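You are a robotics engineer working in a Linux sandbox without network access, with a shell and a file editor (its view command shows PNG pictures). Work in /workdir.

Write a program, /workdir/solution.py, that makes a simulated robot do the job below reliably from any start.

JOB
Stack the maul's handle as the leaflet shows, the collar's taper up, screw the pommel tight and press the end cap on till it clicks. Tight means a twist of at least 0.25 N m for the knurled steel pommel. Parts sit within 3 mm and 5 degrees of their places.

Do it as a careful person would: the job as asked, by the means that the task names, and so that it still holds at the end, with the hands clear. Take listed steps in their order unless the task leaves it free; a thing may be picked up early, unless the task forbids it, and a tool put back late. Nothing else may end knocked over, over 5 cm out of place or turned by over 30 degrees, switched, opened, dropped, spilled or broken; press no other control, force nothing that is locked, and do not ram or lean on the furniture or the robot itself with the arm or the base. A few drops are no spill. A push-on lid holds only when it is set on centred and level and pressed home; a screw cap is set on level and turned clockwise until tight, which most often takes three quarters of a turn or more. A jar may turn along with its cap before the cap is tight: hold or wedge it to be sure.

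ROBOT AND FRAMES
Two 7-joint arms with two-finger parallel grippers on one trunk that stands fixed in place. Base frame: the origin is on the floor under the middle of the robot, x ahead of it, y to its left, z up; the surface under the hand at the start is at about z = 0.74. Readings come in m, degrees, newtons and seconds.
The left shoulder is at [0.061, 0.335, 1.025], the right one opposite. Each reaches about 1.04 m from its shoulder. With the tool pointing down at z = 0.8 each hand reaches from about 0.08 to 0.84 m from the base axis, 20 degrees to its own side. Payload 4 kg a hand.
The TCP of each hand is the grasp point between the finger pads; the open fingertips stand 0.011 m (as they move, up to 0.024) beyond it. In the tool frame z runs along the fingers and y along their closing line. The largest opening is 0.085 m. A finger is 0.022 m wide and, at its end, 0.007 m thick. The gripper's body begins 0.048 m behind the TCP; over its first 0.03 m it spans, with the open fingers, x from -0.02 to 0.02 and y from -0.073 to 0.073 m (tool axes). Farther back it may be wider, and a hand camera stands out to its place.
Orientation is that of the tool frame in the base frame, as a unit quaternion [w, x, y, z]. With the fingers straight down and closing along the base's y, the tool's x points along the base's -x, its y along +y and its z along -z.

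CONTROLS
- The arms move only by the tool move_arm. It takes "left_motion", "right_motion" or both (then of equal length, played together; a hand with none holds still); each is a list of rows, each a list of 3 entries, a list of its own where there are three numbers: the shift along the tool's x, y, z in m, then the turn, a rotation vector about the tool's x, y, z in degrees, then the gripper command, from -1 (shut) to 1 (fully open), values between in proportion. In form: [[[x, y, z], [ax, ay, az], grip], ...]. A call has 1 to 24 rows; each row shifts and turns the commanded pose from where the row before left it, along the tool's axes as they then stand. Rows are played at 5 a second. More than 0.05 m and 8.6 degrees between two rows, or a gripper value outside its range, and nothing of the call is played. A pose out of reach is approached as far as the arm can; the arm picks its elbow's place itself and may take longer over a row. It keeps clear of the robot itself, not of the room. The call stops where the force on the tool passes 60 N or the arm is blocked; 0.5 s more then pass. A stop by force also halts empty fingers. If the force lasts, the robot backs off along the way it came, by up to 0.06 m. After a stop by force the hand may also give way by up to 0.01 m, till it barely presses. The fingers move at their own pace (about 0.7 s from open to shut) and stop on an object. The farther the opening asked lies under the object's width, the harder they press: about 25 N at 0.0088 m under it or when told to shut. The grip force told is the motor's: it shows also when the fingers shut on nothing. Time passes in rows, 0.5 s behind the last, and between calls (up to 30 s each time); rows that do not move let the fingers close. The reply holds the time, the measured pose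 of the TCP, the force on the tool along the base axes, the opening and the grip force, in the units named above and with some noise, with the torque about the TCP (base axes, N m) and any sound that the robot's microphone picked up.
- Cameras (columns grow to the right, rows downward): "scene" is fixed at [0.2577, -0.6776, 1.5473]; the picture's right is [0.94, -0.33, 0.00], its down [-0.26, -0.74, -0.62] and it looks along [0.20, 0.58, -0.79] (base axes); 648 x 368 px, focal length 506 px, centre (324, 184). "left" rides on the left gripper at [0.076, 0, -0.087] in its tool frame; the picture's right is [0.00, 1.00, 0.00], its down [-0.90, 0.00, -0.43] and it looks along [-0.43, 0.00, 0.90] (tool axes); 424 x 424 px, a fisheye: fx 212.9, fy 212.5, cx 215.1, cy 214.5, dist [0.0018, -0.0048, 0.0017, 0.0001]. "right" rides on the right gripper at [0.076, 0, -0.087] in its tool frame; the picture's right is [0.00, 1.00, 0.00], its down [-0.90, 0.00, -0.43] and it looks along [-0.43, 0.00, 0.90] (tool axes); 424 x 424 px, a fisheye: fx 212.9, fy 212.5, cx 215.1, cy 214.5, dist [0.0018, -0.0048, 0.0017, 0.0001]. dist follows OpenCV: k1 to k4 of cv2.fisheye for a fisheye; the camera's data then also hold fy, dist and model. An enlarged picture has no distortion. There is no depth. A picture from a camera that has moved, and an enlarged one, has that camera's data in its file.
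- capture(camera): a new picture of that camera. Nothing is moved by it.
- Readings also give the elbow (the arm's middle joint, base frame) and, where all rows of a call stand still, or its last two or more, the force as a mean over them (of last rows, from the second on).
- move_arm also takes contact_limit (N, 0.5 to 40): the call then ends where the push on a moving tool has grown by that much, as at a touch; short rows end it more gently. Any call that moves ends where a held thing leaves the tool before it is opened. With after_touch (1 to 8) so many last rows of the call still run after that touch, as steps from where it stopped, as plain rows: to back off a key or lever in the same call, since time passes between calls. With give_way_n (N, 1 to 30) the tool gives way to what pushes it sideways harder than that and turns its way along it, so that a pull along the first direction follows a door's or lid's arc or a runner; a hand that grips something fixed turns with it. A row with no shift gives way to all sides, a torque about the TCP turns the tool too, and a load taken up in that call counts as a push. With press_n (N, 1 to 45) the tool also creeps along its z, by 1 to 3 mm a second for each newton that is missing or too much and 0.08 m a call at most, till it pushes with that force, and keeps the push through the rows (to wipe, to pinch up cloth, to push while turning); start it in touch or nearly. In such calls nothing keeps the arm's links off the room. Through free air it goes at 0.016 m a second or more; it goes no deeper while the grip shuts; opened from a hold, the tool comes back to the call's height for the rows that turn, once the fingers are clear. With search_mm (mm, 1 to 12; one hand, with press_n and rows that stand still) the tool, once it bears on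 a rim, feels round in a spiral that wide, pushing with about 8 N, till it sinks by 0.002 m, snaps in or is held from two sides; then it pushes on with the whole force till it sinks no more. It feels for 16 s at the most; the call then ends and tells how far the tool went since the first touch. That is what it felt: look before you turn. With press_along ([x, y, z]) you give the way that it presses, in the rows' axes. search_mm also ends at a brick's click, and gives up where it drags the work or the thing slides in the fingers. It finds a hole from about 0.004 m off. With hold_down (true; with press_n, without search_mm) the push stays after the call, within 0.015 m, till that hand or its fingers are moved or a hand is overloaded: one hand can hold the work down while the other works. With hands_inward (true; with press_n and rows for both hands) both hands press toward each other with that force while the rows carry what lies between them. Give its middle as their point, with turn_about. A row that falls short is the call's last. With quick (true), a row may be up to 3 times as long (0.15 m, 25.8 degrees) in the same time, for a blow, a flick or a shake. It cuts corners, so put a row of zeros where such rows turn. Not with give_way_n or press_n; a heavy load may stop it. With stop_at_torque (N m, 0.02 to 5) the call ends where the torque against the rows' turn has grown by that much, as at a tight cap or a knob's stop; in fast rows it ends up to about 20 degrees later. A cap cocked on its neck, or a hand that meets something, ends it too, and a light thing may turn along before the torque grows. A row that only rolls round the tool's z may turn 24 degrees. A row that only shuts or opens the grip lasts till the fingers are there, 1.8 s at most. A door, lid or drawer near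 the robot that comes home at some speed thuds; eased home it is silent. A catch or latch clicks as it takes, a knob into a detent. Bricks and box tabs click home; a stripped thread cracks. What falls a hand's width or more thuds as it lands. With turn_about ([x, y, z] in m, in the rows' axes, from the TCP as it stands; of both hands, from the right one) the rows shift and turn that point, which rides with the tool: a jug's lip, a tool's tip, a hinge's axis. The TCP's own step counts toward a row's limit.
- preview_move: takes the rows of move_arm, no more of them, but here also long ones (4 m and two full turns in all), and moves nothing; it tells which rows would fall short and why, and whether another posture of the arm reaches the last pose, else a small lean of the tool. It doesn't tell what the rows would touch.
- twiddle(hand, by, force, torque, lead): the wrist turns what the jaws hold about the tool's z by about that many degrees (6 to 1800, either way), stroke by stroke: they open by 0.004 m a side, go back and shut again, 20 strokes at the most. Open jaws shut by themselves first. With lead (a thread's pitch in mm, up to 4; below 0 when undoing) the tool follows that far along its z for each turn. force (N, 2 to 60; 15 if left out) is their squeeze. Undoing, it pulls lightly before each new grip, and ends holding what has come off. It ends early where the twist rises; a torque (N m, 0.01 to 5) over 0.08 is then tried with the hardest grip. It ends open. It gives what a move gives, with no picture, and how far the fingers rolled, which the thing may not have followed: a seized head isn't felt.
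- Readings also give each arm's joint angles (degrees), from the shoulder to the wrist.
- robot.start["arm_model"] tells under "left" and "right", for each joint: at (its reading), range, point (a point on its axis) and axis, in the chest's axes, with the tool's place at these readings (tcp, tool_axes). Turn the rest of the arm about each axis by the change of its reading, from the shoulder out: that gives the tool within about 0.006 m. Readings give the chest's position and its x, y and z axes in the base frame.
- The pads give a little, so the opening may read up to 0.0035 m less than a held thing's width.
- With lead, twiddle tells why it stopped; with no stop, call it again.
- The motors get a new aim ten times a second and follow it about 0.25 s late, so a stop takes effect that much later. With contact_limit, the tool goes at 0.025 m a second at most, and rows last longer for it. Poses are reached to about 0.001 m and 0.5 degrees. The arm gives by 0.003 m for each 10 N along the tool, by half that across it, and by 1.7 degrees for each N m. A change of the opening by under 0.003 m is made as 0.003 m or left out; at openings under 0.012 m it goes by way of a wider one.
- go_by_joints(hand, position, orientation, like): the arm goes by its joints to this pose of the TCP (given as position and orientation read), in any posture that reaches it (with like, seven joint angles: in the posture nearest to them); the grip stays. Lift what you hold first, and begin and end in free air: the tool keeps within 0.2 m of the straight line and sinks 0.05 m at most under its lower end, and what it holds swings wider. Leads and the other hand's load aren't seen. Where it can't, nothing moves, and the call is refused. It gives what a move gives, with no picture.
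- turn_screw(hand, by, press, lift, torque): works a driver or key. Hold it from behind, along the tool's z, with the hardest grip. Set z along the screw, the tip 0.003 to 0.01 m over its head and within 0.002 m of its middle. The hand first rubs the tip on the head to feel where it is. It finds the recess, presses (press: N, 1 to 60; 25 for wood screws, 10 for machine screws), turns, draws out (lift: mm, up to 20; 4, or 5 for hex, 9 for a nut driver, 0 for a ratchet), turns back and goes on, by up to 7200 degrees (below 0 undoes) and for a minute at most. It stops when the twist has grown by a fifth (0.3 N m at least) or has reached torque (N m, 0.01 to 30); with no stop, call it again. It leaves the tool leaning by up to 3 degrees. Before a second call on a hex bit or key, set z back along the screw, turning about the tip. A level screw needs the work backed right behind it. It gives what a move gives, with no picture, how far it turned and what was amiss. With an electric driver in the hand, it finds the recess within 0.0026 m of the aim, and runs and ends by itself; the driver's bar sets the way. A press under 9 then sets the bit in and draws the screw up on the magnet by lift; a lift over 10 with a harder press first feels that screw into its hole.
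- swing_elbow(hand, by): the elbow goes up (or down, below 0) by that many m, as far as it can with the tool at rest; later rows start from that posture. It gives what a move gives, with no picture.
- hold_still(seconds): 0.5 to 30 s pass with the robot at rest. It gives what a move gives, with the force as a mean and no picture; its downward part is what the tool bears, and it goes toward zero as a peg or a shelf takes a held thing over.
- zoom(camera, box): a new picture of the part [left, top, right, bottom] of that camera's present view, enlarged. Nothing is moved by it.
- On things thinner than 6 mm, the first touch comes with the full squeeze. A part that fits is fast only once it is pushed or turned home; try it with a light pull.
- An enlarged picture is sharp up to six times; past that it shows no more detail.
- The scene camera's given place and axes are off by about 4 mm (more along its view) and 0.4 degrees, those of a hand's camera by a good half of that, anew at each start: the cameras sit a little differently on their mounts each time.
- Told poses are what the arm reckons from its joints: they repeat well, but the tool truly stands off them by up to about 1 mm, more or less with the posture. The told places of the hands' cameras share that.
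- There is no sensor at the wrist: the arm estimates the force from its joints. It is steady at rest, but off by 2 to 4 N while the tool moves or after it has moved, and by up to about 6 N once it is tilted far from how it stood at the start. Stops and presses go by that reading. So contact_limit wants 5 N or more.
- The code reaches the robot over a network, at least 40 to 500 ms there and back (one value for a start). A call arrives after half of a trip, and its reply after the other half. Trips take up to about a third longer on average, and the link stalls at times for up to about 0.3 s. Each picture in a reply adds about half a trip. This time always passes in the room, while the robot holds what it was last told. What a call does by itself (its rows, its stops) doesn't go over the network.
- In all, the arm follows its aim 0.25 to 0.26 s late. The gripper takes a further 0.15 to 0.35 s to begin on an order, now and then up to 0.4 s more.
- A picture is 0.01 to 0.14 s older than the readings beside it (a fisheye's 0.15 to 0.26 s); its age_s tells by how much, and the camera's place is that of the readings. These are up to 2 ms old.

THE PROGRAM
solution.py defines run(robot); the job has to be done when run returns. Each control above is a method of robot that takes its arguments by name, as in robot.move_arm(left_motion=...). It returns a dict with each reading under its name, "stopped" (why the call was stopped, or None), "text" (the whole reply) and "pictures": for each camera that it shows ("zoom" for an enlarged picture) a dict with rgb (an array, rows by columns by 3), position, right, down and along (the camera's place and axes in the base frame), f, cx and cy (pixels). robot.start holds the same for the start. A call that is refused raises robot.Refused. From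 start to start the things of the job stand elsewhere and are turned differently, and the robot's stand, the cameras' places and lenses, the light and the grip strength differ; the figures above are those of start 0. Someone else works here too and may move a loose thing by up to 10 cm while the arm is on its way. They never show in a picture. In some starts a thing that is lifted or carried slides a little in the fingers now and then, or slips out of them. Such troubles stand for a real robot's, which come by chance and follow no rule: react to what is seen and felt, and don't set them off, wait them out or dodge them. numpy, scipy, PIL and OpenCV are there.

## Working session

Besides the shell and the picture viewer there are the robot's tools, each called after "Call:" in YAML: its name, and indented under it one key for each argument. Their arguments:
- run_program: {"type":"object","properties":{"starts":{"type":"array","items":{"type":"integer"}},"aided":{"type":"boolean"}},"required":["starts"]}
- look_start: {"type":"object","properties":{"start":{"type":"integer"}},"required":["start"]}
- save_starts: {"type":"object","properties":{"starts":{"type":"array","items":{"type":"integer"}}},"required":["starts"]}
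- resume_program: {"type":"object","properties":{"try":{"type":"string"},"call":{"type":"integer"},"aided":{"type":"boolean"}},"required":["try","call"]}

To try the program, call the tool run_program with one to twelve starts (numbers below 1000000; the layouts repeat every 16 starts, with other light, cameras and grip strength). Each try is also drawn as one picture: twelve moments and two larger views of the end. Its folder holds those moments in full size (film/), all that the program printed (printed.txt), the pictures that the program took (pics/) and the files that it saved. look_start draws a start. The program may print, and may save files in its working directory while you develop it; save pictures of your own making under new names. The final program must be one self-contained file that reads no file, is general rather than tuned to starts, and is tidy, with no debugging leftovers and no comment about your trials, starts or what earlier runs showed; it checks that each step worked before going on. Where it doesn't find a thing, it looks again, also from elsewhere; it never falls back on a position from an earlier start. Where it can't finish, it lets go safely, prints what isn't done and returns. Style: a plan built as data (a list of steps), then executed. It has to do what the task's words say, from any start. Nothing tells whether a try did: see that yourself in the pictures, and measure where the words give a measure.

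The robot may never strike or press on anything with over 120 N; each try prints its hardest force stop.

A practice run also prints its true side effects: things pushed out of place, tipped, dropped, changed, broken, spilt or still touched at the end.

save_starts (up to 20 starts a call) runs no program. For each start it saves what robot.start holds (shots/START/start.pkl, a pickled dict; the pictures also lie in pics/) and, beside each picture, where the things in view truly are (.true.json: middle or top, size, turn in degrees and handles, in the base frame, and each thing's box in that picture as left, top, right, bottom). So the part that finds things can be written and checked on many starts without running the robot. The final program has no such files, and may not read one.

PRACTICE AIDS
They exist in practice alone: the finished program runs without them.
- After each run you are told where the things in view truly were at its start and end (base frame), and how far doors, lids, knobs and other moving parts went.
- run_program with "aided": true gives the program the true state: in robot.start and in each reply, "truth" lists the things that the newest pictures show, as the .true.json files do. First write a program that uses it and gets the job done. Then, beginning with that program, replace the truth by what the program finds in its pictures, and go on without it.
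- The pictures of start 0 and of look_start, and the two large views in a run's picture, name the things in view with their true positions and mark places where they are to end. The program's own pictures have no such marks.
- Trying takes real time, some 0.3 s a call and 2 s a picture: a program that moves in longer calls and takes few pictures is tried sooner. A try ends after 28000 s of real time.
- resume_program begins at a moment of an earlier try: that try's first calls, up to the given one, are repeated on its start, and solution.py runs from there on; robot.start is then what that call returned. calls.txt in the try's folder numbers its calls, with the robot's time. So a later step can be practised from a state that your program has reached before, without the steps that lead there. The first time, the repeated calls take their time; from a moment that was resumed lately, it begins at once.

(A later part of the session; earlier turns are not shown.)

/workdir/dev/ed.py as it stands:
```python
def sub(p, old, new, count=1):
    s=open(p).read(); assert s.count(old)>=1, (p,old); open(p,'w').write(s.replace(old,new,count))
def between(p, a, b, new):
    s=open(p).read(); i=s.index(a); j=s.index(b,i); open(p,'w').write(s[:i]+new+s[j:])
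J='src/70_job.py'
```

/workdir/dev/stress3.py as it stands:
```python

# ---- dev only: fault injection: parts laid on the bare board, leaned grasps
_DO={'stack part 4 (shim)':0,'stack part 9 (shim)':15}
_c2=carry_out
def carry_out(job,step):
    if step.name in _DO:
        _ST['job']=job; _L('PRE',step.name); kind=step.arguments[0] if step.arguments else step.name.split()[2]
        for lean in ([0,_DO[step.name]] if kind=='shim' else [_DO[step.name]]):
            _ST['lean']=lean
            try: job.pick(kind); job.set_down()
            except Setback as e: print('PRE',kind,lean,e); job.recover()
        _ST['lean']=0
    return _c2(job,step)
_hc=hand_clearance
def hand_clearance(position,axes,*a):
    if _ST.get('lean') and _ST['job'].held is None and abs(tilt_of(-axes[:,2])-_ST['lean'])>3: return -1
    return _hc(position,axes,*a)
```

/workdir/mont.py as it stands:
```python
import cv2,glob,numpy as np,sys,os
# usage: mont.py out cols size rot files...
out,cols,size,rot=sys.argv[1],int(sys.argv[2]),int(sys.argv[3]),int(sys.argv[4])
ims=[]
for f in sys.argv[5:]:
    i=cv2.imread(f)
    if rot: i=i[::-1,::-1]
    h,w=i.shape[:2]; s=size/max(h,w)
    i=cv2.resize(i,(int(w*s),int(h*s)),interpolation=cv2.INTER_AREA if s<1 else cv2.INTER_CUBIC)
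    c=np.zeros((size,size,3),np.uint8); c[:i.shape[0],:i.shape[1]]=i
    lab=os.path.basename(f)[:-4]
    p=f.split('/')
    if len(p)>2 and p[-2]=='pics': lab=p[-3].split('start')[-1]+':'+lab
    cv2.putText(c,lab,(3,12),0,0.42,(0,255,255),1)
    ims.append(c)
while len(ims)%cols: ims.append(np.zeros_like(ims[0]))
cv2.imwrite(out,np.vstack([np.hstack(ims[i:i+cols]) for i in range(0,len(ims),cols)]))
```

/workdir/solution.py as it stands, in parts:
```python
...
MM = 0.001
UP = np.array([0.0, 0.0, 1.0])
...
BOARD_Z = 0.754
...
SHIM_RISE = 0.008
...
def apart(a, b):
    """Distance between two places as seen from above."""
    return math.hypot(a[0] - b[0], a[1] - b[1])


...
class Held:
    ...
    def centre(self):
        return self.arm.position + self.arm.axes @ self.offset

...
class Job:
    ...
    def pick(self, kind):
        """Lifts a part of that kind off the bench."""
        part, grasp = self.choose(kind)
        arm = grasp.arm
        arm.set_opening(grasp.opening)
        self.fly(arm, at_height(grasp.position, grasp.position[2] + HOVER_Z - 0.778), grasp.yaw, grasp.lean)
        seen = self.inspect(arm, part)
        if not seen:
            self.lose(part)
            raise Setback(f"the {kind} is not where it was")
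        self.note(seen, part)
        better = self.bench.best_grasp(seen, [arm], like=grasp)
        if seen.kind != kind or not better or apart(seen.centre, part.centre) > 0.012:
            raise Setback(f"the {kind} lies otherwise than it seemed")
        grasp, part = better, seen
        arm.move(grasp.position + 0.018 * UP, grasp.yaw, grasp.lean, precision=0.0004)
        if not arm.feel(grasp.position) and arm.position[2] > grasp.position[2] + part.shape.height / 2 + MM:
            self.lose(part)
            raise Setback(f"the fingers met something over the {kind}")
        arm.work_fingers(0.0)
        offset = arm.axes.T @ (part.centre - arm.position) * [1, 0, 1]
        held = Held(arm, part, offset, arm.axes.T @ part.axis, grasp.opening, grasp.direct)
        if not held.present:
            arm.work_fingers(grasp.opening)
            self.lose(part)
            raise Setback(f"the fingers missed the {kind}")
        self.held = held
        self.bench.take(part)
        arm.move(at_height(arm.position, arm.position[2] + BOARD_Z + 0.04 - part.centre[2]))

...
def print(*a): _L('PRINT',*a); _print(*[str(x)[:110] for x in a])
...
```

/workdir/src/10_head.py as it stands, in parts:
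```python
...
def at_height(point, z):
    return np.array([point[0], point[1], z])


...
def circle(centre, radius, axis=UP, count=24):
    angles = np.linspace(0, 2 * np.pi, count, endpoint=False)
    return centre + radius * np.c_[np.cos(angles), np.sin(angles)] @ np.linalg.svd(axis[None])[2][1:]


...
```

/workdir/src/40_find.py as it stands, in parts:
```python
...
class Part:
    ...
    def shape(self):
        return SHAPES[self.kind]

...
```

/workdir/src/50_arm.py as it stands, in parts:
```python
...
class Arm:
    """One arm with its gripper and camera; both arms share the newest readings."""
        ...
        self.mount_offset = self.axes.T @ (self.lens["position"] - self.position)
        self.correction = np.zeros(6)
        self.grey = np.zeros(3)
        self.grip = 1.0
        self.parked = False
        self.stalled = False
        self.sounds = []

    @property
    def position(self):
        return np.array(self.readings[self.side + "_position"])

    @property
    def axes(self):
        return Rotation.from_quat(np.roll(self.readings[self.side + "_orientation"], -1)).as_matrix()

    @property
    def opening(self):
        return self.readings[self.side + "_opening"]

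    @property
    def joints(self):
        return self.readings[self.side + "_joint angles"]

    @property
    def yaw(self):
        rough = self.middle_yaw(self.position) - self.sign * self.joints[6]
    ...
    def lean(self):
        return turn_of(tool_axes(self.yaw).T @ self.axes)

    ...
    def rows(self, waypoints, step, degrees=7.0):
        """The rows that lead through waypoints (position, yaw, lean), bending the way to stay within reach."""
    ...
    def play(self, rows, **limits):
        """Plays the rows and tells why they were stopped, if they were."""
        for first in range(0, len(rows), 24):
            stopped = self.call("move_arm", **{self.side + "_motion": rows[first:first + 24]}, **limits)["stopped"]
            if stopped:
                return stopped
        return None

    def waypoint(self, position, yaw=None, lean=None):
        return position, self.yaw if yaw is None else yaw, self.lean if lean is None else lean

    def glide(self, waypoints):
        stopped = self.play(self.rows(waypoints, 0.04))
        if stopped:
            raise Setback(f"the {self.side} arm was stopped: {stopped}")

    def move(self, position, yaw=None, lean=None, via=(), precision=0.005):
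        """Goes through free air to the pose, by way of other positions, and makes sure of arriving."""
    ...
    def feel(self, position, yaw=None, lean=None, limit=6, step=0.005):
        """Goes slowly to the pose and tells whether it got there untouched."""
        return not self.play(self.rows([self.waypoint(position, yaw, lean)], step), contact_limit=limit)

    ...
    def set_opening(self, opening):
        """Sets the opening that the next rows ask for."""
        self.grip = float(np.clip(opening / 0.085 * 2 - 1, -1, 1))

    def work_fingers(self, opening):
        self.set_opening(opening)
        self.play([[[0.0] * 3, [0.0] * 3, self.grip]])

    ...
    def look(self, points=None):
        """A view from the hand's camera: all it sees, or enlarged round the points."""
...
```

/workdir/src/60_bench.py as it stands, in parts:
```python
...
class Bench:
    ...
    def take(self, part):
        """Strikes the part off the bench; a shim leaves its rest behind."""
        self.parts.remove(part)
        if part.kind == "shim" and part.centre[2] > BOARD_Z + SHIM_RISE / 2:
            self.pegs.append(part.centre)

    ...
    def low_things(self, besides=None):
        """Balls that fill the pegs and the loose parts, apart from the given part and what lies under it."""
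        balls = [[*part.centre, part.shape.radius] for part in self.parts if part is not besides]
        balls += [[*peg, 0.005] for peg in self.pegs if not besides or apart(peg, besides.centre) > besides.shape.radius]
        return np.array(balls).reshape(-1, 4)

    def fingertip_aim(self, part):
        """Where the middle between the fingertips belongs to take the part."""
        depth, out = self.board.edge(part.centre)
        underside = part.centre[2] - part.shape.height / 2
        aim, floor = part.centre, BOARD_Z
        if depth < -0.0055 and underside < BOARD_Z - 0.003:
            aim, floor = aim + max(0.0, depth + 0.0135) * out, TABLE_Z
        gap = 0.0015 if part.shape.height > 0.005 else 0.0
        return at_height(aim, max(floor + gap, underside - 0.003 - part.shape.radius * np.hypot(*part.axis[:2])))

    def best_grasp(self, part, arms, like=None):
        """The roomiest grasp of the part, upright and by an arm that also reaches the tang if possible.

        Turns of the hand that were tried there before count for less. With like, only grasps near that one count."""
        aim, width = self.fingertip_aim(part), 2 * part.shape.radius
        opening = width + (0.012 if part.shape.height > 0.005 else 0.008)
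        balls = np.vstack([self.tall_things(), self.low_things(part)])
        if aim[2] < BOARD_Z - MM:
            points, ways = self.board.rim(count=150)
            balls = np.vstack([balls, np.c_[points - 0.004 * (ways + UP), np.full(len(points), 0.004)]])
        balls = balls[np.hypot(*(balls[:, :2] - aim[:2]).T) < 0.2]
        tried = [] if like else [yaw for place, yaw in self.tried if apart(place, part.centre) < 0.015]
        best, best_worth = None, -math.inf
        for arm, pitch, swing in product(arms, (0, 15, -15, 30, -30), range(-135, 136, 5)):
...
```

```bash
cd /workdir && for r in runs/033_*; do echo == $r; grep -E "PRE|choose (shim)|picked (shim)|PRINT|move_arm|id \('shim'" $r/log.txt | awk '$1>150' | cut -c1-165; done;  grep -A14 "STEP set the cap" runs/033_start50/log.txt | cut -c1-170
```

```text
== runs/033_start50
 170.4 PRE stack part 4 (shim)
 170.4   choose shim [374.9, -265.7, 763.5] right 192 0.0 True
 174.2   #46 id ('shim', 0, {'collar': 0.33, 'shim': 1.04})  [376.0, -265.0] true brass shim err [0.5, 0.1, 1.4] tilt 0
 180.4   picked shim 0.032 [0.1, -0.0, 18.8]
 186.2   #47 id ('shim', 0, {'collar': 0.33, 'shim': 1.48})  [346.0, -307.0] true brass shim err [0.2, -0.1, 0.8] tilt 0
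 186.2   choose shim [345.2, -307.1, 755.8] right 211 0.0 True
 190.1   #48 id ('shim', 0, {'collar': 0.33, 'shim': 1.91})  [346.0, -306.0] true brass shim err [0.6, 0.5, 0.8] tilt 0
 196.3   picked shim 0.0328 [0.3, -0.0, 21.8]
 201.4   #49 id ('shim', 1, {'collar': 0.33, 'shim': 2.37})  [346.0, -306.0] true brass shim err [0.9, -0.4, 1.2] tilt 0
 201.4   choose shim [344.9, -306.4, 756.2] right 256 0.0 True
 205.8   #50 id ('shim', 1, {'collar': 0.33, 'shim': 2.81})  [343.0, -305.0] true brass shim err [-0.9, -0.1, 0.5] tilt 0
 212.1   picked shim 0.0316 [0.0, 0.0, 22.3]
 213.1    move_arm right stopped in row 1 (right hand): the held thing left the tool; the comma  z 0.8182 F [0.6, -1.2, -1.6] o 0.0
 213.6 PRINT stack part 4 (shim): the right arm was stopped: stopped in row 1 (right hand): the held thing left the tool; the commanded pose is now the measured one
 217.4   #52 id ('shim', 0, {'collar': 0.38, 'shim': 0.6})  [321.0, -267.0] true brass shim err [-0.0, -1.4, 0.6] tilt 0
 217.4   choose shim [322.0, -267.4, 755.6] right 195 0.0 True
 223.1   #54 id ('shim', 1, {'collar': 0.38, 'shim': 1.04})  [323.0, -266.0] true brass shim err [0.5, -0.0, 1.2] tilt 0
 228.4    move_arm right stopped in row 1 (right hand): the held thing left the tool; the comma  z 0.8158 F [0.1, -1.9, 0.3] o 0.0
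 229.2 PRINT stack part 4 (shim): the right arm was stopped: stopped in row 1 (right hand): the held thing left the tool; the commanded pose is now the measured one
 234.7   #56 id ('shim', 0, {'collar': 0.3, 'shim': 0.58})  [321.0, -261.0] true brass shim err [0.4, -1.2, 0.6] tilt 0
 234.7   choose shim [321.4, -261.2, 755.6] right 151 0.0 True
 242.4   #58 id ('shim', 1, {'collar': 0.51, 'shim': 1.02})  [321.0, -259.0] true brass shim err [0.4, -0.2, 1.1] tilt 0
 248.8   picked shim 0.0316 [0.1, 0.0, 22.1]
 363.9 PRE stack part 9 (shim)
 363.9   choose shim [375.2, 102.8, 763.5] left 144 0.0 True
 367.8   #78 id ('shim', 0, {'collar': 0.39, 'shim': 1.16})  [377.0, 105.0] true brass shim err [1.1, -0.6, 0.8] tilt 0
 374.4   picked shim 0.0325 [-0.1, 0.0, 18.3]
 380.1   #79 id ('shim', 0, {'collar': 0.68, 'shim': 1.61})  [324.0, 104.0] true brass shim err [1.5, -0.2, -0.0] tilt 0
 380.1   choose shim [323.5, 104.8, 755.0] left 154 -15.0 False
 384.7   #80 id ('shim', 1, {'collar': 0.68, 'shim': 2.05})  [325.0, 104.0] true brass shim err [1.2, -0.6, 0.7] tilt 0
 395.0   #82 id ('shim', 0, {'collar': 0.27, 'shim': 0.65})  [322.0, 104.0] true brass shim err [-1.5, -1.8, 0.3] tilt 0
 395.0 PRINT PRE shim 15 the fingers missed the shim
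 395.0   choose shim [321.5, 104.2, 755.3] left 198 0.0 True
 401.9   #84 id ('shim', 1, {'collar': 0.27, 'shim': 1.15})  [324.0, 106.0] true brass shim err [-0.2, -0.2, 1.0] tilt 0
 413.9   #86 id ('shim', 0, {'pommel': 0.16, 'cream': 0.26, 'collar': 0.24, 'shim': 0.66})  [361.0, 140.0] true brass shim err [-1.0, -1.5, 0.3] tilt 0
 413.9 PRINT stack part 9 (shim): the fingers missed the shim
 413.9   choose shim [361.0, 140.5, 755.3] left 127 0.0 True
 418.6   #87 id ('shim', 0, {'pommel': 0.16, 'cream': 0.38, 'collar': 0.54, 'shim': 1.11})  [364.0, 142.0] true brass shim err [0.9, 0.1, -0.1] tilt 0
 424.1   picked shim 0.0328 [-0.0, 0.0, 22.8]
 721.0    move_arm right stopped in row 5 (right hand): the force on the tool changed by as muc  z 0.9717 F [2.2, -1.3, -0.1] o 0.0177
 722.6 PRINT set the cap on: the cap doesn't go onto the tang
 728.3    move_arm right stopped in row 12 (right hand): the force on the tool changed by as mu snap z 0.9625 F [1.9, -1.8, 0.2] o 0.0168
 737.4 PRINT The maul is assembled.
== runs/033_start55
 155.6 PRE stack part 4 (shim)
 155.6   choose shim [474.7, 126.5, 763.4] right 228 0.0 True
 160.4   #44 id ('shim', 0, {'pommel': 0.32, 'cream': 0.3, 'collar': 0.46, 'shim': 1.14})  [474.0, 127.0] true brass shim err [-1.5, -0.1, 0.7] tilt 0
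 167.3   picked shim 0.0324 [0.0, -0.0, 18.6]
 173.2   #45 id ('shim', 0, {'pommel': 0.32, 'cream': 0.3, 'collar': 0.46, 'shim': 1.6})  [424.0, 108.0] true brass shim err [-1.4, -0.2, -0.3] tilt 0
 173.2   choose shim [422.6, 107.8, 754.7] right 231 0.0 True
 176.6   #46 id ('shim', 0, {'pommel': 0.32, 'cream': 0.3, 'collar': 0.69, 'shim': 2.07})  [424.0, 108.0] true brass shim err [-1.9, -0.3, 0.4] tilt 0
 192.2   #48 id ('shim', 0, {'black': 0.24, 'cream': 0.33, 'collar': 0.21, 'shim': 0.62})  [420.0, 112.0] true brass shim err [0.5, 0.5, 0.2] tilt 0
 192.2 PRINT PRE shim 0 the fingers missed the shim
 192.2   choose shim [420.5, 112.5, 755.2] left 153 0.0 True
 198.6   #50 id ('shim', 0, {'black': 0.24, 'cream': 0.33, 'collar': 0.48, 'shim': 1.04})  [420.0, 113.0] true brass shim err [-0.1, 0.5, 0.2] tilt 0
 205.2   picked shim 0.0329 [0.1, -0.0, 22.2]
 258.9 PRINT stack part 6 (cream): the fingers missed the cream
 342.4 PRE stack part 9 (shim)
 342.4   choose shim [463.8, -242.9, 763.4] right 193 0.0 True
 349.5   #74 id ('shim', 0, {'collar': 0.22, 'shim': 1.08})  [464.0, -243.0] true brass shim err [-0.7, 0.4, 1.1] tilt 0
 356.2   picked shim 0.032 [0.8, -0.0, 19.7]
 362.4   #75 id ('shim', 0, {'collar': 0.22, 'shim': 1.54})  [494.0, -285.0] true brass shim err [-0.8, -0.4, 0.8] tilt 0
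 362.4   choose shim [493.2, -284.4, 755.8] right 182 15.0 False
 366.3   #76 id ('shim', 0, {'collar': 0.22, 'shim': 2.02})  [493.0, -284.0] true brass shim err [-1.3, -0.4, -0.1] tilt 0
 379.0   #78 id ('shim', 0, {'collar': 0.3, 'shim': 0.6})  [494.0, -283.0] true brass shim err [-0.8, 0.4, 0.3] tilt 0
 379.0 PRINT PRE shim 15 the fingers missed the shim
 379.0   choose shim [494.2, -284.6, 755.3] right 267 0.0 True
 383.1   #80 id ('shim', 0, {'collar': 0.3, 'shim': 1.06})  [495.0, -285.0] true brass shim err [-0.3, 0.1, 1.1] tilt 0
 387.9   picked shim 0.0329 [-0.2, 0.0, 21.5]
 387.9    move_arm right stopped in row 2 (right hand): the held thing left the tool; the comma  z 0.8145 F [2.0, 0.4, 0.9] o 0.0
 388.7 PRINT stack part 9 (shim): the right arm was stopped: stopped in row 2 (right hand): the held thing left the tool; the commanded pose is now the measured one
 392.6   #82 id ('shim', 0, {'collar': 0.38, 'shim': 0.64})  [498.0, -270.0] true brass shim err [-1.3, -0.1, 0.2] tilt 0
 392.6   choose shim [498.7, -271.1, 755.2] right 223 0.0 True
 397.5   #83 id ('shim', 0, {'collar': 0.38, 'shim': 1.09})  [500.0, -271.0] true brass shim err [-0.8, -0.4, 0.7] tilt 0
 403.6   picked shim 0.0329 [-0.1, -0.0, 21.6]
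 486.4    move_arm left stopped in row 8 (left hand): the force on the tool changed by as much  z 0.9537 F [1.3, -0.4, -3.6] o 0.0368
 721.1    move_arm right None snap z 0.964 F [-1.4, -3.3, 14.8] o 0.0173
 731.8 PRINT The maul is assembled.
 705.7 STEP set the cap on
 705.7   choose cap [353.3, 39.6, 760.6] right 232 0.0 True
 708.8   #106 id ('cap', 0, {'cap': 0.44}) small [356.0, 43.0] true brass end cap err [0.6, 0.3, 1.1] tilt 0
 714.7   picked cap 0.0177 [-0.2, 0.0, 19.3]
 718.3   #107 maul 0.55 tilt 0.1 [295.9, -145.6, 850.5] true maul head err [-0.1, 0.4, -0.5] tilt 0
 718.3   #107 maul 0.55 tilt 0.1 [295.9, -145.6, 850.5] true maul head err [-0.1, 0.4, -0.5] tilt 0
 721.0   lined [0.9, -0.0, 18.2] 3.4 miss [-0.4, 0.8]
 721.0    move_arm right stopped in row 5 (right hand): the force on the tool changed by as muc  z 0.9717 F [2.2, -1.3, -0.1] o 0.0177
 722.6   lowered 940.5 947.1 [2.2, -1.3, -0.1]
 722.6 PRINT set the cap on: the cap doesn't go onto the tang
 723.8   #108 maul 0.55 tilt 0.1 [295.9, -146.0, 850.7] true maul head err [-0.1, 0.0, -0.3] tilt 0
 723.8   #108 maul 0.55 tilt 0.1 [295.9, -146.0, 850.7] true maul head err [-0.1, 0.0, -0.3] tilt 0
 726.5   lined [0.8, -0.0, 17.6] 3.3 miss [0.1, 0.5]
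 728.3   lowered 940.5 942.3 [-0.1, -2.7, 4.5]
 728.3    move_arm right stopped in row 12 (right hand): the force on the tool changed by as mu snap z 0.9625 F [1.9, -1.8, 0.2] o 0.0168
```

```bash
cd /workdir && cat > /tmp/e8.py <<'EOF'
exec(open('dev/ed.py').read())
B='src/60_bench.py'; A='src/50_arm.py'; F='src/40_find.py'
sub(F,'''    @property
    def sure(self):''','''    @property
    def thin(self):
        return self.shape.height < 0.005

    @property
    def raised(self):
        """Whether it is a shim on its rest."""
        return self.thin and self.centre[2] > BOARD_Z + SHIM_RISE / 2

    @property
    def sure(self):''')
sub(B,'''        if part.kind == "shim" and part.centre[2] > BOARD_Z + SHIM_RISE / 2:''','''        if part.raised:''')
sub(B,'gap = 0.0015 if part.shape.height > 0.005 else 0.0','gap = 0.0 if part.thin else 0.0015')
sub(B,'opening = width + (0.012 if part.shape.height > 0.005 else 0.008)','opening = width + (0.008 if part.thin else 0.012)')
sub(B,'''        balls += [[*peg, 0.005] for peg in self.pegs if not besides or apart(peg, besides.centre) > besides.shape.radius]
''','''        balls += [[*peg, 0.005] for peg in self.pegs
                  if not besides or apart(peg, besides.centre) > besides.shape.radius]
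''')
sub(J,'''        if not arm.feel(grasp.position) and arm.position[2] > grasp.position[2] + part.shape.height / 2 + MM:
''','''        if part.thin and not part.raised:
            # Only fingertips that touch the board catch a shim that lies flat on it.
            arm.feel(grasp.position - 0.005 * UP, step=0.002)
        else:
            arm.feel(grasp.position)
        if arm.position[2] > grasp.position[2] + part.shape.height / 2 + 1.5 * MM:
''')
EOF
python /tmp/e8.py; ./build.sh dev; cat dev/stress3.py >> solution.py
```

```text
1593 solution.py
```

Call:
run_program:
  starts: [50,55]
  aided: true

```text
start 50: the program ran to its end; ended at 543 s after 394 calls; force stops 0; side effects: maul shim1 on the floor; picture: runs/034_start50/film.png
truly, at the start (base frame, m): maul head middle [0.297, -0.147, 0.851], turned -142.0 degrees; brass collar middle [0.538, -0.333, 0.76], turned -70.0 degrees; black leather washer middle [0.553, 0.244, 0.758], turned 171.0 degrees; red leather washer middle [0.268, -0.054, 0.758], turned 65.0 degrees; brass shim middle [0.375, -0.265, 0.763], turned -90.0 degrees; orange leather washer middle [0.537, 0.102, 0.759], turned -105.0 degrees; cream leather washer middle [0.44, -0.14, 0.759], turned -170.0 degrees; orange leather washer middle [0.26, -0.294, 0.759], turned 178.0 degrees; cream leather washer middle [0.425, 0.23, 0.759], turned 65.0 degrees; brass shim middle [0.375, 0.105, 0.763], turned -90.0 degrees; red leather washer middle [0.4, 0.05, 0.758], turned 150.0 degrees; black leather washer middle [0.588, -0.056, 0.751], turned -81.0 degrees; knurled steel pommel middle [0.431, 0.144, 0.76], turned -142.0 degrees; brass end cap middle [0.354, 0.041, 0.76], turned 18.0 degrees; maul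 board middle [0.405, -0.035, 0.753], turned -90.0 degrees; maul leaflet middle [0.747, 0.065, 0.873], turned -93.0 degrees
truly, at the end (base frame, m): maul head middle [0.297, -0.147, 0.851], turned -142.0 degrees; brass collar middle [0.297, -0.147, 0.832], turned -90.0 degrees; black leather washer middle [0.553, 0.244, 0.758], turned 171.0 degrees; red leather washer middle [0.297, -0.147, 0.852], turned 61.0 degrees; brass shim middle [0.297, -0.147, 0.858], turned -94.0 degrees; orange leather washer middle [0.297, -0.147, 0.887], turned -106.0 degrees; cream leather washer middle [0.297, -0.147, 0.876], turned -161.0 degrees; orange leather washer middle [0.297, -0.147, 0.865], turned -180.0 degrees; cream leather washer middle [0.297, -0.147, 0.898], turned 66.0 degrees; brass shim middle [0.206, -0.209, 0.001], turned 166.0 degrees; red leather washer middle [0.4, 0.05, 0.758], turned 150.0 degrees; black leather washer middle [0.297, -0.147, 0.843], turned -77.0 degrees; knurled steel pommel middle [0.431, 0.144, 0.76], turned -142.0 degrees; brass end cap middle [0.354, 0.041, 0.76], turned 18.0 degrees; yellow duster middle [0.562, 0.509, 0.763], its own corners [[0.671, 0.535, 0.742], [0.577, 0.519, 0.74], [0.485, 0.418, 0.741], [0.582, 0.538, 0.802]], 20% lying open
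stack part 4 (shim): the right arm was stopped: stopped in row 1 (right hand): the held thing left the tool; t
stack part 6 (cream): the left arm was stopped: stopped in row 1 (left hand): the held thing left the tool; th
PRE shim 15 the left arm was stopped: stopped in row 2 (left hand): the held thing left the tool; the commanded pose is no
stack part 9 (shim): the left arm was stopped: stopped in row 4 (left hand): the held thing left the tool; the
stack part 9 (shim): the left arm was stopped: stopped in row 1 (left hand): the held thing left the tool; the
Stopped at 'stack part 9 (shim)': the shim doesn't sit in its place
Not done: stack part 9 (shim); stack part 10 (red); stack part 11 (black); set the pommel on; screw the pommel tight; se

start 55: the program ran to its end; ended at 742 s after 411 calls; force stops 0; side effects: none; picture: runs/034_start55/film.png
truly, at the start (base frame, m): maul head middle [0.541, 0.026, 0.851], turned 81.0 degrees; brass collar middle [0.445, -0.306, 0.76], turned 119.0 degrees; black leather washer middle [0.617, 0.163, 0.758], turned 164.0 degrees; red leather washer middle [0.438, -0.115, 0.758], turned 36.0 degrees; brass shim middle [0.465, -0.243, 0.763], turned -91.0 degrees; orange leather washer middle [0.614, 0.03, 0.759], turned 162.0 degrees; cream leather washer middle [0.466, 0.022, 0.759], turned -38.0 degrees; orange leather washer middle [0.572, -0.257, 0.759], turned 24.0 degrees; cream leather washer middle [0.412, 0.202, 0.759], turned -148.0 degrees; brass shim middle [0.474, 0.127, 0.763], turned -91.0 degrees; red leather washer middle [0.55, 0.249, 0.758], turned -160.0 degrees; black leather washer middle [0.651, -0.04, 0.758], turned 161.0 degrees; knurled steel pommel middle [0.38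, -0.067, 0.76], turned -178.0 degrees; brass end cap middle [0.523, -0.174, 0.76], turned -139.0 degrees; maul board middle [0.501, -0.014, 0.753], turned -91.0 degrees; yellow duster middle [0.662, 0.509, 0.763], its own corners [[0.771, 0.535, 0.742], [0.677, 0.518, 0.74], [0.585, 0.418, 0.741], [0.683, 0.538, 0.802]], 20% lying open
truly, at the end (base frame, m): maul head middle [0.541, 0.027, 0.851], turned 80.0 degrees; brass collar middle [0.541, 0.027, 0.832], turned 123.0 degrees; black leather washer middle [0.541, 0.027, 0.92], turned 162.0 degrees; red leather washer middle [0.541, 0.027, 0.852], turned 30.0 degrees; brass shim middle [0.541, 0.027, 0.905], turned -93.0 degrees; orange leather washer middle [0.541, 0.027, 0.865], turned 144.0 degrees; cream leather washer middle [0.541, 0.027, 0.876], turned -32.0 degrees; orange leather washer middle [0.541, 0.027, 0.887], turned 23.0 degrees; cream leather washer middle [0.541, 0.027, 0.898], turned -150.0 degrees; brass shim middle [0.541, 0.027, 0.858], turned -83.0 degrees; red leather washer middle [0.541, 0.027, 0.911], turned -159.0 degrees; black leather washer middle [0.541, 0.027, 0.843], turned 160.0 degrees; knurled steel pommel middle [0.541, 0.027, 0.931], turned 135.0 degrees; brass end cap middle [0.541, 0.027, 0.946], turned -140.0 degrees; yellow duster middle [0.662, 0.509, 0.763], its own corners [[0.771, 0.535, 0.742], [0.677, 0.518, 0.74], [0.585, 0.418, 0.741], [0.683, 0.538, 0.802]], 20% lying open
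PRE shim 0 the left arm was stopped: stopped in row 1 (left hand): the held thing left the tool; the commanded pose is no
stack part 4 (shim): the fingers missed the shim
The maul is assembled.
```

```bash
cd /workdir && for r in runs/034_*; do echo == $r; grep -E "PRE|choose (shim)|picked (shim)|PRINT|move_arm" $r/log.txt | awk '$1>150' | cut -c1-165; done
```

```text
== runs/034_start50
 176.3 PRE stack part 4 (shim)
 176.3   choose shim [374.6, -265.6, 763.4] right 192 0.0 True
 186.9   picked shim 0.0328 [-0.9, 0.0, 19.3]
 192.5   choose shim [327.6, -286.9, 755.8] right 190 0.0 True
 199.6    move_arm right stopped in row 12 (right hand): the force on the tool changed by as mu  z 0.7764 F [0.4, -1.6, 1.8] o 0.0411
 204.7   picked shim 0.0328 [-0.4, 0.0, 21.4]
 209.3   choose shim [325.6, -287.2, 755.5] right 235 0.0 True
 217.7    move_arm right stopped in row 12 (right hand): the force on the tool changed by as mu  z 0.7763 F [-0.4, -0.4, -0.1] o 0.0408
 222.2    move_arm right stopped in row 1 (right hand): the held thing left the tool; the comma  z 0.8141 F [-0.4, -3.0, -1.0] o 0.0
 223.1 PRINT stack part 4 (shim): the right arm was stopped: stopped in row 1 (right hand): the held thing left the tool; the commanded pose is now the measured one
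 227.8   choose shim [325.5, -289.0, 755.5] right 145 0.0 True
 240.5    move_arm right stopped in row 12 (right hand): the force on the tool changed by as mu  z 0.7765 F [1.1, -0.4, 2.8] o 0.0399
 245.4   picked shim 0.0316 [0.0, 0.0, 21.7]
 302.4    move_arm left stopped in row 1 (left hand): the held thing left the tool; the comman  z 0.8136 F [-1.2, -0.5, -0.4] o 0.0
 303.3 PRINT stack part 6 (cream): the left arm was stopped: stopped in row 1 (left hand): the held thing left the tool; the commanded pose is now the measured one
 392.8 PRE stack part 9 (shim)
 392.8   choose shim [373.8, 104.4, 763.4] left 144 0.0 True
 403.2   picked shim 0.0325 [0.3, 0.0, 19.0]
 408.9   choose shim [325.6, 123.7, 755.4] left 141 -15.0 False
 415.6    move_arm left stopped in row 11 (left hand): the force on the tool changed by as muc  z 0.7788 F [1.1, -0.2, -1.9] o 0.0405
 420.4   picked shim 0.0316 [6.3, -0.0, 23.0]
 420.4    move_arm left stopped in row 2 (left hand): the held thing left the tool; the comman  z 0.801 F [-2.6, -2.0, -2.3] o 0.0
 421.5 PRINT PRE shim 15 the left arm was stopped: stopped in row 2 (left hand): the held thing left the tool; the commanded pose is now the measured one
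 426.3   choose shim [319.4, 123.4, 755.4] left 186 0.0 True
 435.8    move_arm left stopped in row 12 (left hand): the force on the tool changed by as muc  z 0.7767 F [-2.6, 0.0, -0.3] o 0.0399
 441.0   picked shim 0.0328 [1.0, 0.0, 21.6]
 441.0    move_arm left stopped in row 4 (left hand): the held thing left the tool; the comman  z 0.8137 F [-1.0, -1.9, -2.0] o 0.0
 442.6 PRINT stack part 9 (shim): the left arm was stopped: stopped in row 4 (left hand): the held thing left the tool; the commanded pose is now the measured one
 448.0   choose shim [306.4, -20.7, 755.4] left 130 0.0 True
 455.4    move_arm left stopped in row 12 (left hand): the force on the tool changed by as muc  z 0.7769 F [-3.7, -0.8, -0.7] o 0.0399
 460.7   picked shim 0.0328 [-0.3, -0.0, 22.2]
 464.4    move_arm left stopped in row 1 (left hand): the held thing left the tool; the comman  z 0.9768 F [0.3, 0.2, -1.8] o 0.0
 465.0 PRINT stack part 9 (shim): the left arm was stopped: stopped in row 1 (left hand): the held thing left the tool; the commanded pose is now the measured one
 465.0    move_arm left None thud, thud z 0.9767 F [-0.2, -0.4, -2.1] o 0.0399
 538.5 PRINT Stopped at 'stack part 9 (shim)': the shim doesn't sit in its place
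 538.5 PRINT Not done: stack part 9 (shim); stack part 10 (red); stack part 11 (black); set the pommel on; screw the pommel tight; set the cap on; press the cap home
== runs/034_start55
 161.8 PRE stack part 4 (shim)
 161.8   choose shim [474.4, 126.8, 763.4] right 228 0.0 True
 172.3   picked shim 0.0324 [-0.1, 0.0, 19.0]
 178.2   choose shim [423.6, 138.2, 754.5] left 137 0.0 True
 192.8    move_arm left stopped in row 12 (left hand): the force on the tool changed by as muc  z 0.7763 F [1.1, -1.2, -0.8] o 0.04
 197.5    move_arm left stopped in row 1 (left hand): the held thing left the tool; the comman  z 0.8149 F [1.4, -1.7, 1.1] o 0.0
 198.4 PRINT PRE shim 0 the left arm was stopped: stopped in row 1 (left hand): the held thing left the tool; the commanded pose is now the measured one
 202.8   choose shim [431.7, 146.3, 755.2] left 178 0.0 True
 214.7    move_arm left stopped in row 12 (left hand): the force on the tool changed by as muc  z 0.7769 F [0.7, 0.5, 1.3] o 0.04
 225.7 PRINT stack part 4 (shim): the fingers missed the shim
 225.7   choose shim [366.1, 87.9, 755.2] left 141 0.0 True
 236.1    move_arm left stopped in row 12 (left hand): the force on the tool changed by as muc  z 0.7763 F [0.6, -1.0, 0.5] o 0.0407
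 241.7   picked shim 0.0315 [-0.1, -0.0, 22.1]
 366.1 PRE stack part 9 (shim)
 366.1   choose shim [463.3, -242.8, 763.3] right 193 0.0 True
 378.1   picked shim 0.032 [0.3, -0.0, 19.9]
 384.3   choose shim [414.4, -252.1, 755.5] right 163 -15.0 False
 391.9    move_arm right stopped in row 12 (right hand): the force on the tool changed by as mu  z 0.7783 F [2.1, -1.1, 2.3] o 0.0407
 397.4   picked shim 0.0315 [6.4, -0.0, 23.1]
 402.3   choose shim [414.0, -253.3, 755.5] right 208 0.0 True
 410.6    move_arm right stopped in row 13 (right hand): the force on the tool changed by as mu  z 0.7764 F [-0.9, -2.1, 2.4] o 0.0407
 416.1   picked shim 0.0315 [-0.1, 0.0, 21.4]
 730.8    move_arm right None snap z 0.9653 F [-1.9, -3.1, 12.5] o 0.0173
 741.6 PRINT The maul is assembled.
```

```bash
cd /workdir && awk '$2>172 && $2<182' runs/034_start55/calls.txt; cat > dev/x20.py <<'EOF'

def run(robot):
    robot.start['pictures'] = {'left': robot.capture(camera='left')['pictures']['left']}
    r = dict(robot.start)
    a = Arm(robot, 'left', r)
    def shim():
        t=[t for t in robot.capture(camera='left')['truth'] if 'shim' in t['name']]
        t=min(t,key=lambda t:apart(t['centre'],a.position)); return np.array(t['centre']),t['tilt']
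    a.set_opening(0.041)
    a.move(np.array([0.424,0.138,0.83]),137,np.zeros(3))
    for ask,press in [(0.0,0),(0.029,0),(0.027,0),(0.0,0.002),(0.029,0.002)]*3:
        c,_=shim(); a.set_opening(0.041)
        a.move(at_height(c,0.795),precision=0.0004)
        a.feel(at_height(c,0.772),step=0.002); z0=a.position[2]
        if press: a.play(a.rows([a.waypoint(a.position-press*UP)],0.002))
        a.work_fingers(ask); o=a.opening; f=r['left_finger_force']; F=r['left_ft_force'][2]
        out=[]
        try:
            a.move(at_height(a.position,0.79))
            for k in range(3):
                s,t=shim(); out.append((round((a.position[2]-s[2])*1000,1),t))
                p=a.position; a.glide([a.waypoint(p+d) for d in ([0.02,0,0],[0,0,0.02],[-0.02,0,0],[0,0,0])*3])
            s,t=shim(); out.append((round((a.position[2]-s[2])*1000,1),t))
            a.move(at_height(a.position,0.779))
        except Setback as e: out.append('LOST')
        print(ask,press,'z',z0,'o',o,'f',f,'Fz',F,out)
        a.work_fingers(0.041); a.move(at_height(a.position,0.83))
EOF
cat src/10_head.py src/20_shapes.py src/30_view.py src/40_find.py src/50_arm.py dev/x20.py > solution.py
```

```text
118 172.3 s move_arm
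119 173.4 s move_arm
120 174.4 s move_arm
121 175.9 s move_arm
122 177.1 s move_arm
123 178.2 s move_arm
124 178.3 s zoom
```

Call:
resume_program:
  try: "034_start55"
  call: 123
  aided: true

```text
start 55: the program crashed; ended at 180 s after 2 calls; force stops 0; side effects: none; picture: runs/035_start55/film.png
truly, at the start (base frame, m): maul head middle [0.541, 0.026, 0.851], turned 81.0 degrees; brass collar middle [0.445, -0.306, 0.76], turned 119.0 degrees; black leather washer middle [0.617, 0.163, 0.758], turned 164.0 degrees; red leather washer middle [0.438, -0.115, 0.758], turned 36.0 degrees; brass shim middle [0.465, -0.243, 0.763], turned -91.0 degrees; orange leather washer middle [0.614, 0.03, 0.759], turned 162.0 degrees; cream leather washer middle [0.466, 0.022, 0.759], turned -38.0 degrees; orange leather washer middle [0.572, -0.257, 0.759], turned 24.0 degrees; cream leather washer middle [0.412, 0.202, 0.759], turned -148.0 degrees; brass shim middle [0.474, 0.127, 0.763], turned -91.0 degrees; red leather washer middle [0.55, 0.249, 0.758], turned -160.0 degrees; black leather washer middle [0.651, -0.04, 0.758], turned 161.0 degrees; knurled steel pommel middle [0.38, -0.067, 0.76], turned -178.0 degrees; brass end cap middle [0.523, -0.174, 0.76], turned -139.0 degrees; maul board middle [0.501, -0.014, 0.753], turned -91.0 degrees; yellow duster middle [0.662, 0.509, 0.763], its own corners [[0.771, 0.535, 0.742], [0.677, 0.518, 0.74], [0.585, 0.418, 0.741], [0.683, 0.538, 0.802]], 20% lying open
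truly, at the end (base frame, m): maul head middle [0.541, 0.026, 0.851], turned 81.0 degrees; brass collar middle [0.54, 0.026, 0.832], turned 124.0 degrees; black leather washer middle [0.617, 0.163, 0.758], turned 164.0 degrees; red leather washer middle [0.541, 0.027, 0.852], turned 31.0 degrees; brass shim middle [0.465, -0.243, 0.763], turned -91.0 degrees; orange leather washer middle [0.614, 0.03, 0.759], turned 162.0 degrees; cream leather washer middle [0.466, 0.022, 0.759], turned -38.0 degrees; orange leather washer middle [0.572, -0.257, 0.759], turned 24.0 degrees; cream leather washer middle [0.412, 0.202, 0.759], turned -148.0 degrees; brass shim middle [0.425, 0.139, 0.755], turned -89.0 degrees; red leather washer middle [0.55, 0.249, 0.758], turned -160.0 degrees; black leather washer middle [0.541, 0.026, 0.843], turned 160.0 degrees; knurled steel pommel middle [0.38, -0.067, 0.76], turned -178.0 degrees; brass end cap middle [0.523, -0.174, 0.76], turned -139.0 degrees; maul board middle [0.501, -0.014, 0.753], turned -91.0 degrees; yellow duster middle [0.662, 0.509, 0.763], its own corners [[0.771, 0.535, 0.742], [0.677, 0.518, 0.74], [0.585, 0.418, 0.741], [0.683, 0.538, 0.802]], 20% lying open
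Traceback (most recent call last):
  File "solution.py", line 767, in run
    a.move(np.array([0.424,0.138,0.83]),137,np.zeros(3))
    ~~~~~~^^^^^^^^^^^^^^^^^^^^^^^^^^^^^^^^^^^^^^^^^^^^^^
  File "solution.py", line 691, in move
    raise Setback(f"the {self.side} arm fell short")
<run_path>.Setback: the left arm fell short
```

```bash
cd /workdir && sed -i "s/'left'/'right'/g; s/left_/right_/g; s/0.83\]),137,/0.83]),228,/" dev/x20.py && cat src/10_head.py src/20_shapes.py src/30_view.py src/40_find.py src/50_arm.py dev/x20.py > solution.py
```

```text
(no output)
```

Call:
resume_program:
  try: "034_start55"
  call: 123
  aided: true

```text
start 55: the program ran to its end; ended at 346 s after 139 calls; force stops 0; side effects: none; picture: runs/036_start55/film.png
truly, at the start (base frame, m): maul head middle [0.541, 0.026, 0.851], turned 81.0 degrees; brass collar middle [0.445, -0.306, 0.76], turned 119.0 degrees; black leather washer middle [0.617, 0.163, 0.758], turned 164.0 degrees; red leather washer middle [0.438, -0.115, 0.758], turned 36.0 degrees; brass shim middle [0.465, -0.243, 0.763], turned -91.0 degrees; orange leather washer middle [0.614, 0.03, 0.759], turned 162.0 degrees; cream leather washer middle [0.466, 0.022, 0.759], turned -38.0 degrees; orange leather washer middle [0.572, -0.257, 0.759], turned 24.0 degrees; cream leather washer middle [0.412, 0.202, 0.759], turned -148.0 degrees; brass shim middle [0.474, 0.127, 0.763], turned -91.0 degrees; red leather washer middle [0.55, 0.249, 0.758], turned -160.0 degrees; black leather washer middle [0.651, -0.04, 0.758], turned 161.0 degrees; knurled steel pommel middle [0.38, -0.067, 0.76], turned -178.0 degrees; brass end cap middle [0.523, -0.174, 0.76], turned -139.0 degrees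; maul board middle [0.501, -0.014, 0.753], turned -91.0 degrees; yellow duster middle [0.662, 0.509, 0.763], its own corners [[0.771, 0.535, 0.742], [0.677, 0.518, 0.74], [0.585, 0.418, 0.741], [0.683, 0.538, 0.802]], 20% lying open
truly, at the end (base frame, m): maul head middle [0.541, 0.026, 0.851], turned 81.0 degrees; brass collar middle [0.54, 0.026, 0.832], turned 124.0 degrees; black leather washer middle [0.617, 0.163, 0.758], turned 164.0 degrees; red leather washer middle [0.541, 0.027, 0.852], turned 31.0 degrees; brass shim middle [0.465, -0.243, 0.763], turned -91.0 degrees; orange leather washer middle [0.614, 0.03, 0.759], turned 162.0 degrees; cream leather washer middle [0.466, 0.022, 0.759], turned -38.0 degrees; orange leather washer middle [0.572, -0.257, 0.759], turned 24.0 degrees; cream leather washer middle [0.412, 0.202, 0.759], turned -148.0 degrees; brass shim middle [0.443, 0.115, 0.755], turned -86.0 degrees; red leather washer middle [0.55, 0.249, 0.758], turned -160.0 degrees; black leather washer middle [0.541, 0.026, 0.843], turned 160.0 degrees; knurled steel pommel middle [0.38, -0.067, 0.76], turned -178.0 degrees; brass end cap middle [0.523, -0.174, 0.76], turned -139.0 degrees; maul board middle [0.501, -0.014, 0.753], turned -91.0 degrees; maul leaflet middle [0.851, -0.003, 0.873], turned -85.0 degrees
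0.0 0 z 0.7762 o 0.032 f 37.3 Fz 3.5 ['LOST']
0.029 0 z 0.7762 o 0.032 f 13.8 Fz 4.6 ['LOST']
0.027 0 z 0.7765 o 0.032 f 21.6 Fz 3.9 ['LOST']
0.0 0.002 z 0.7762 o 0.032 f 34.4 Fz 6.5 ['LOST']
0.029 0.002 z 0.7762 o 0.032 f 12.8 Fz 6.2 ['LOST']
0.0 0 z 0.7762 o 0.0315 f 36.8 Fz 3.3 ['LOST']
0.029 0 z 0.7764 o 0.032 f 14.1 Fz 2.3 ['LOST']
0.027 0 z 0.7764 o 0.0253 f 0.0 Fz 1.1 ['LOST']
0.0 0.002 z 0.7766 o 0.032 f 36.8 Fz 5.5 ['LOST']
0.029 0.002 z 0.7765 o 0.032 f 14.2 Fz 4.7 ['LOST']
0.0 0 z 0.7764 o 0.0 f 26.6 Fz 7.8 ['LOST']
0.029 0 z 0.7762 o 0.032 f 14.0 Fz 3.2 ['LOST']
0.027 0 z 0.7764 o 0.032 f 24.5 Fz 3.9 ['LOST']
0.0 0.002 z 0.7766 o 0.032 f 37.0 Fz 5.9 ['LOST']
0.029 0.002 z 0.7767 o 0.032 f 13.7 Fz 4.6 ['LOST']
```

```bash
cd /workdir && cat > dev/x20.py <<'EOF'

def run(robot):
    robot.start['pictures'] = {'right': robot.capture(camera='right')['pictures']['right']}
    r = dict(robot.start)
    a = Arm(robot, 'right', r)
    def shim():
        t=[t for t in robot.capture(camera='right')['truth'] if 'shim' in t['name']]
        t=min(t,key=lambda t:apart(t['centre'],a.position)); return np.array(t['centre']),t['tilt']
    a.set_opening(0.041)
    a.move(np.array([0.424,0.138,0.83]),228,np.zeros(3))
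    n=0
    for ask,press,yaw in [(0.0,0,228),(0.0,0.006,228),(0.029,0.006,228),(0,0,180),(0,0,270)]:
        c,_=shim(); a.set_opening(0.041)
        a.move(at_height(c,0.795),yaw,np.zeros(3),precision=0.0004)
        a.feel(at_height(c,0.772),step=0.002); z0=a.position[2]
        if press: a.play(a.rows([a.waypoint(a.position-press*UP)],0.002))
        a.work_fingers(ask); 
        print(ask,press,yaw,'z',z0,'lean',a.lean.round(1),'F',r['right_ft_force'],'c',c)
        for k in range(7):
            s,t=shim(); print('   ',a.position[2],a.opening,r['right_finger_force'],r['right_ft_force'][2],((s-c)*1000).round(1),t)
            if n==0 and k in (0,2,4,6): cv2.imwrite('z%d.png'%k,a.look(circle(c,0.03)).rgb[...,::-1])
            if a.opening<0.03: break
            a.play([[[0,0,-0.0012-press/5],[0,0,0],a.grip]])
        n+=1
        a.move(at_height(a.position,0.779))
        a.work_fingers(0.041); a.move(at_height(a.position,0.83))
EOF
cat src/10_head.py src/20_shapes.py src/30_view.py src/40_find.py src/50_arm.py dev/x20.py > solution.py
```

```text
(no output)
```

Call:
resume_program:
  try: "034_start55"
  call: 123
  aided: true

```text
start 55: the program ran to its end; ended at 270 s after 106 calls; force stops 0; side effects: none; picture: runs/037_start55/film.png
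truly, at the start (base frame, m): maul head middle [0.541, 0.026, 0.851], turned 81.0 degrees; brass collar middle [0.445, -0.306, 0.76], turned 119.0 degrees; black leather washer middle [0.617, 0.163, 0.758], turned 164.0 degrees; red leather washer middle [0.438, -0.115, 0.758], turned 36.0 degrees; brass shim middle [0.465, -0.243, 0.763], turned -91.0 degrees; orange leather washer middle [0.614, 0.03, 0.759], turned 162.0 degrees; cream leather washer middle [0.466, 0.022, 0.759], turned -38.0 degrees; orange leather washer middle [0.572, -0.257, 0.759], turned 24.0 degrees; cream leather washer middle [0.412, 0.202, 0.759], turned -148.0 degrees; brass shim middle [0.474, 0.127, 0.763], turned -91.0 degrees; red leather washer middle [0.55, 0.249, 0.758], turned -160.0 degrees; black leather washer middle [0.651, -0.04, 0.758], turned 161.0 degrees; knurled steel pommel middle [0.38, -0.067, 0.76], turned -178.0 degrees; brass end cap middle [0.523, -0.174, 0.76], turned -139.0 degrees; maul board middle [0.501, -0.014, 0.753], turned -91.0 degrees; yellow duster middle [0.662, 0.509, 0.763], its own corners [[0.771, 0.535, 0.742], [0.677, 0.518, 0.74], [0.585, 0.418, 0.741], [0.683, 0.538, 0.802]], 20% lying open
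truly, at the end (base frame, m): maul head middle [0.541, 0.026, 0.851], turned 81.0 degrees; brass collar middle [0.54, 0.026, 0.832], turned 124.0 degrees; black leather washer middle [0.617, 0.163, 0.758], turned 164.0 degrees; red leather washer middle [0.541, 0.027, 0.852], turned 31.0 degrees; brass shim middle [0.465, -0.243, 0.763], turned -91.0 degrees; orange leather washer middle [0.614, 0.03, 0.759], turned 162.0 degrees; cream leather washer middle [0.466, 0.022, 0.759], turned -38.0 degrees; orange leather washer middle [0.572, -0.256, 0.759], turned 24.0 degrees; cream leather washer middle [0.412, 0.202, 0.759], turned -148.0 degrees; brass shim middle [0.423, 0.14, 0.755], turned -85.0 degrees; red leather washer middle [0.55, 0.249, 0.758], turned -160.0 degrees; knurled steel pommel middle [0.38, -0.067, 0.76], turned -178.0 degrees; brass end cap middle [0.523, -0.174, 0.76], turned -139.0 degrees; maul board middle [0.501, -0.014, 0.753], turned -91.0 degrees; yellow duster middle [0.662, 0.509, 0.763], its own corners [[0.771, 0.535, 0.742], [0.677, 0.518, 0.74], [0.585, 0.418, 0.741], [0.683, 0.538, 0.802]], 20% lying open; maul leaflet middle [0.851, -0.003, 0.873], turned -85.0 degrees
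0.0 0 228 z 0.7763 lean [ 0.  -0.1 -0. ] F [0.8, -1.4, 2.9] c [0.425 0.139 0.755]
    0.777 0.032 37.0 2.9 [0. 0. 0.] 0
    0.777 0.032 36.7 0.8 [0. 0. 0.] 0
    0.7809 0.0 26.9 1.5 [0. 0. 0.] 0
0.0 0.006 228 z 0.7763 lean [0.  0.3 0. ] F [-1.7, -4.3, 18.2] c [0.426 0.138 0.755]
    0.7774 0.0315 36.5 18.2 [0. 1. 1.] 0
    0.7774 0.0315 36.5 14.9 [0. 1. 1.] 0
    0.7774 0.0315 37.1 9.8 [0. 1. 1.] 0
    0.7774 0.0315 36.4 6.9 [0. 1. 1.] 0
    0.7774 0.0315 36.5 3.9 [0. 1. 1.] 0
    0.7781 0.0315 34.9 1.5 [-1.  0.  0.] 0
    0.7807 0.0 27.1 2.7 [-1.  0.  0.] 0
0.029 0.006 228 z 0.7762 lean [0.  0.3 0. ] F [-1.8, -3.4, 11.9] c [0.425 0.138 0.755]
    0.7772 0.032 14.2 11.9 [0. 0. 1.] 0
    0.7772 0.032 14.0 8.6 [0. 0. 1.] 0
    0.7773 0.032 14.1 4.3 [0. 0. 0.] 0
    0.7773 0.032 13.9 0.7 [ 0. -1.  0.] 0
    0.7806 0.0276 0.0 0.5 [-1.  0.  0.] 0
0 0 180 z 0.7763 lean [ 0.2 -0.  -0. ] F [0.8, -1.6, 1.9] c [0.424 0.139 0.755]
    0.7773 0.0329 37.1 1.9 [0. 1. 1.] 0
    0.7776 0.0329 36.6 -0.4 [-1.  0.  1.] 0
    0.7782 0.0329 37.1 -1.0 [-1.  0.  1.] 0
    0.7795 0.0329 36.8 -1.7 [-1.  0.  3.] 0
    0.7802 0.0329 36.5 -1.2 [-1.  0.  3.] 0
    0.7827 0.0329 36.3 -1.5 [-1.  1.  6.] 0
    0.7833 0.0329 36.9 -1.0 [-1.  0.  7.] 0
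0 0 270 z 0.7763 lean [0.1 0.1 0. ] F [1.3, -2.3, 3.8] c [0.423 0.139 0.755]
    0.7773 0.0329 36.9 3.8 [0. 1. 1.] 0
    0.7773 0.0329 36.8 1.9 [0. 1. 1.] 0
    0.7782 0.0329 36.8 1.0 [0. 1. 1.] 0
    0.7793 0.0329 37.1 0.5 [0. 1. 3.] 0
    0.7812 0.0329 36.9 0.2 [0. 1. 5.] 0
    0.7822 0.0329 37.1 -0.1 [0. 1. 5.] 0
    0.7834 0.0329 36.8 0.3 [0. 1. 7.] 0
```

```bash
cd /workdir && ls runs/037_start55 runs/037_start55/pics | head -30; python mont.py v/m.png 2 500 0 runs/037_start55/z0.png runs/037_start55/z2.png
```

```text
runs/037_start55:
calls.txt
film
film.png
pics
printed.txt
solution.py
z0.png
z2.png

runs/037_start55/pics:
149_right.json
149_right.png
151_right.json
151_right.png
157_right.json
157_right.png
159_zoom.json
159_zoom.png
161_right.json
161_right.png
163_right.json
163_right.png
164_zoom.json
164_zoom.png
168_right.json
168_right.png
176_right.json
176_right.png
178_right.json
```

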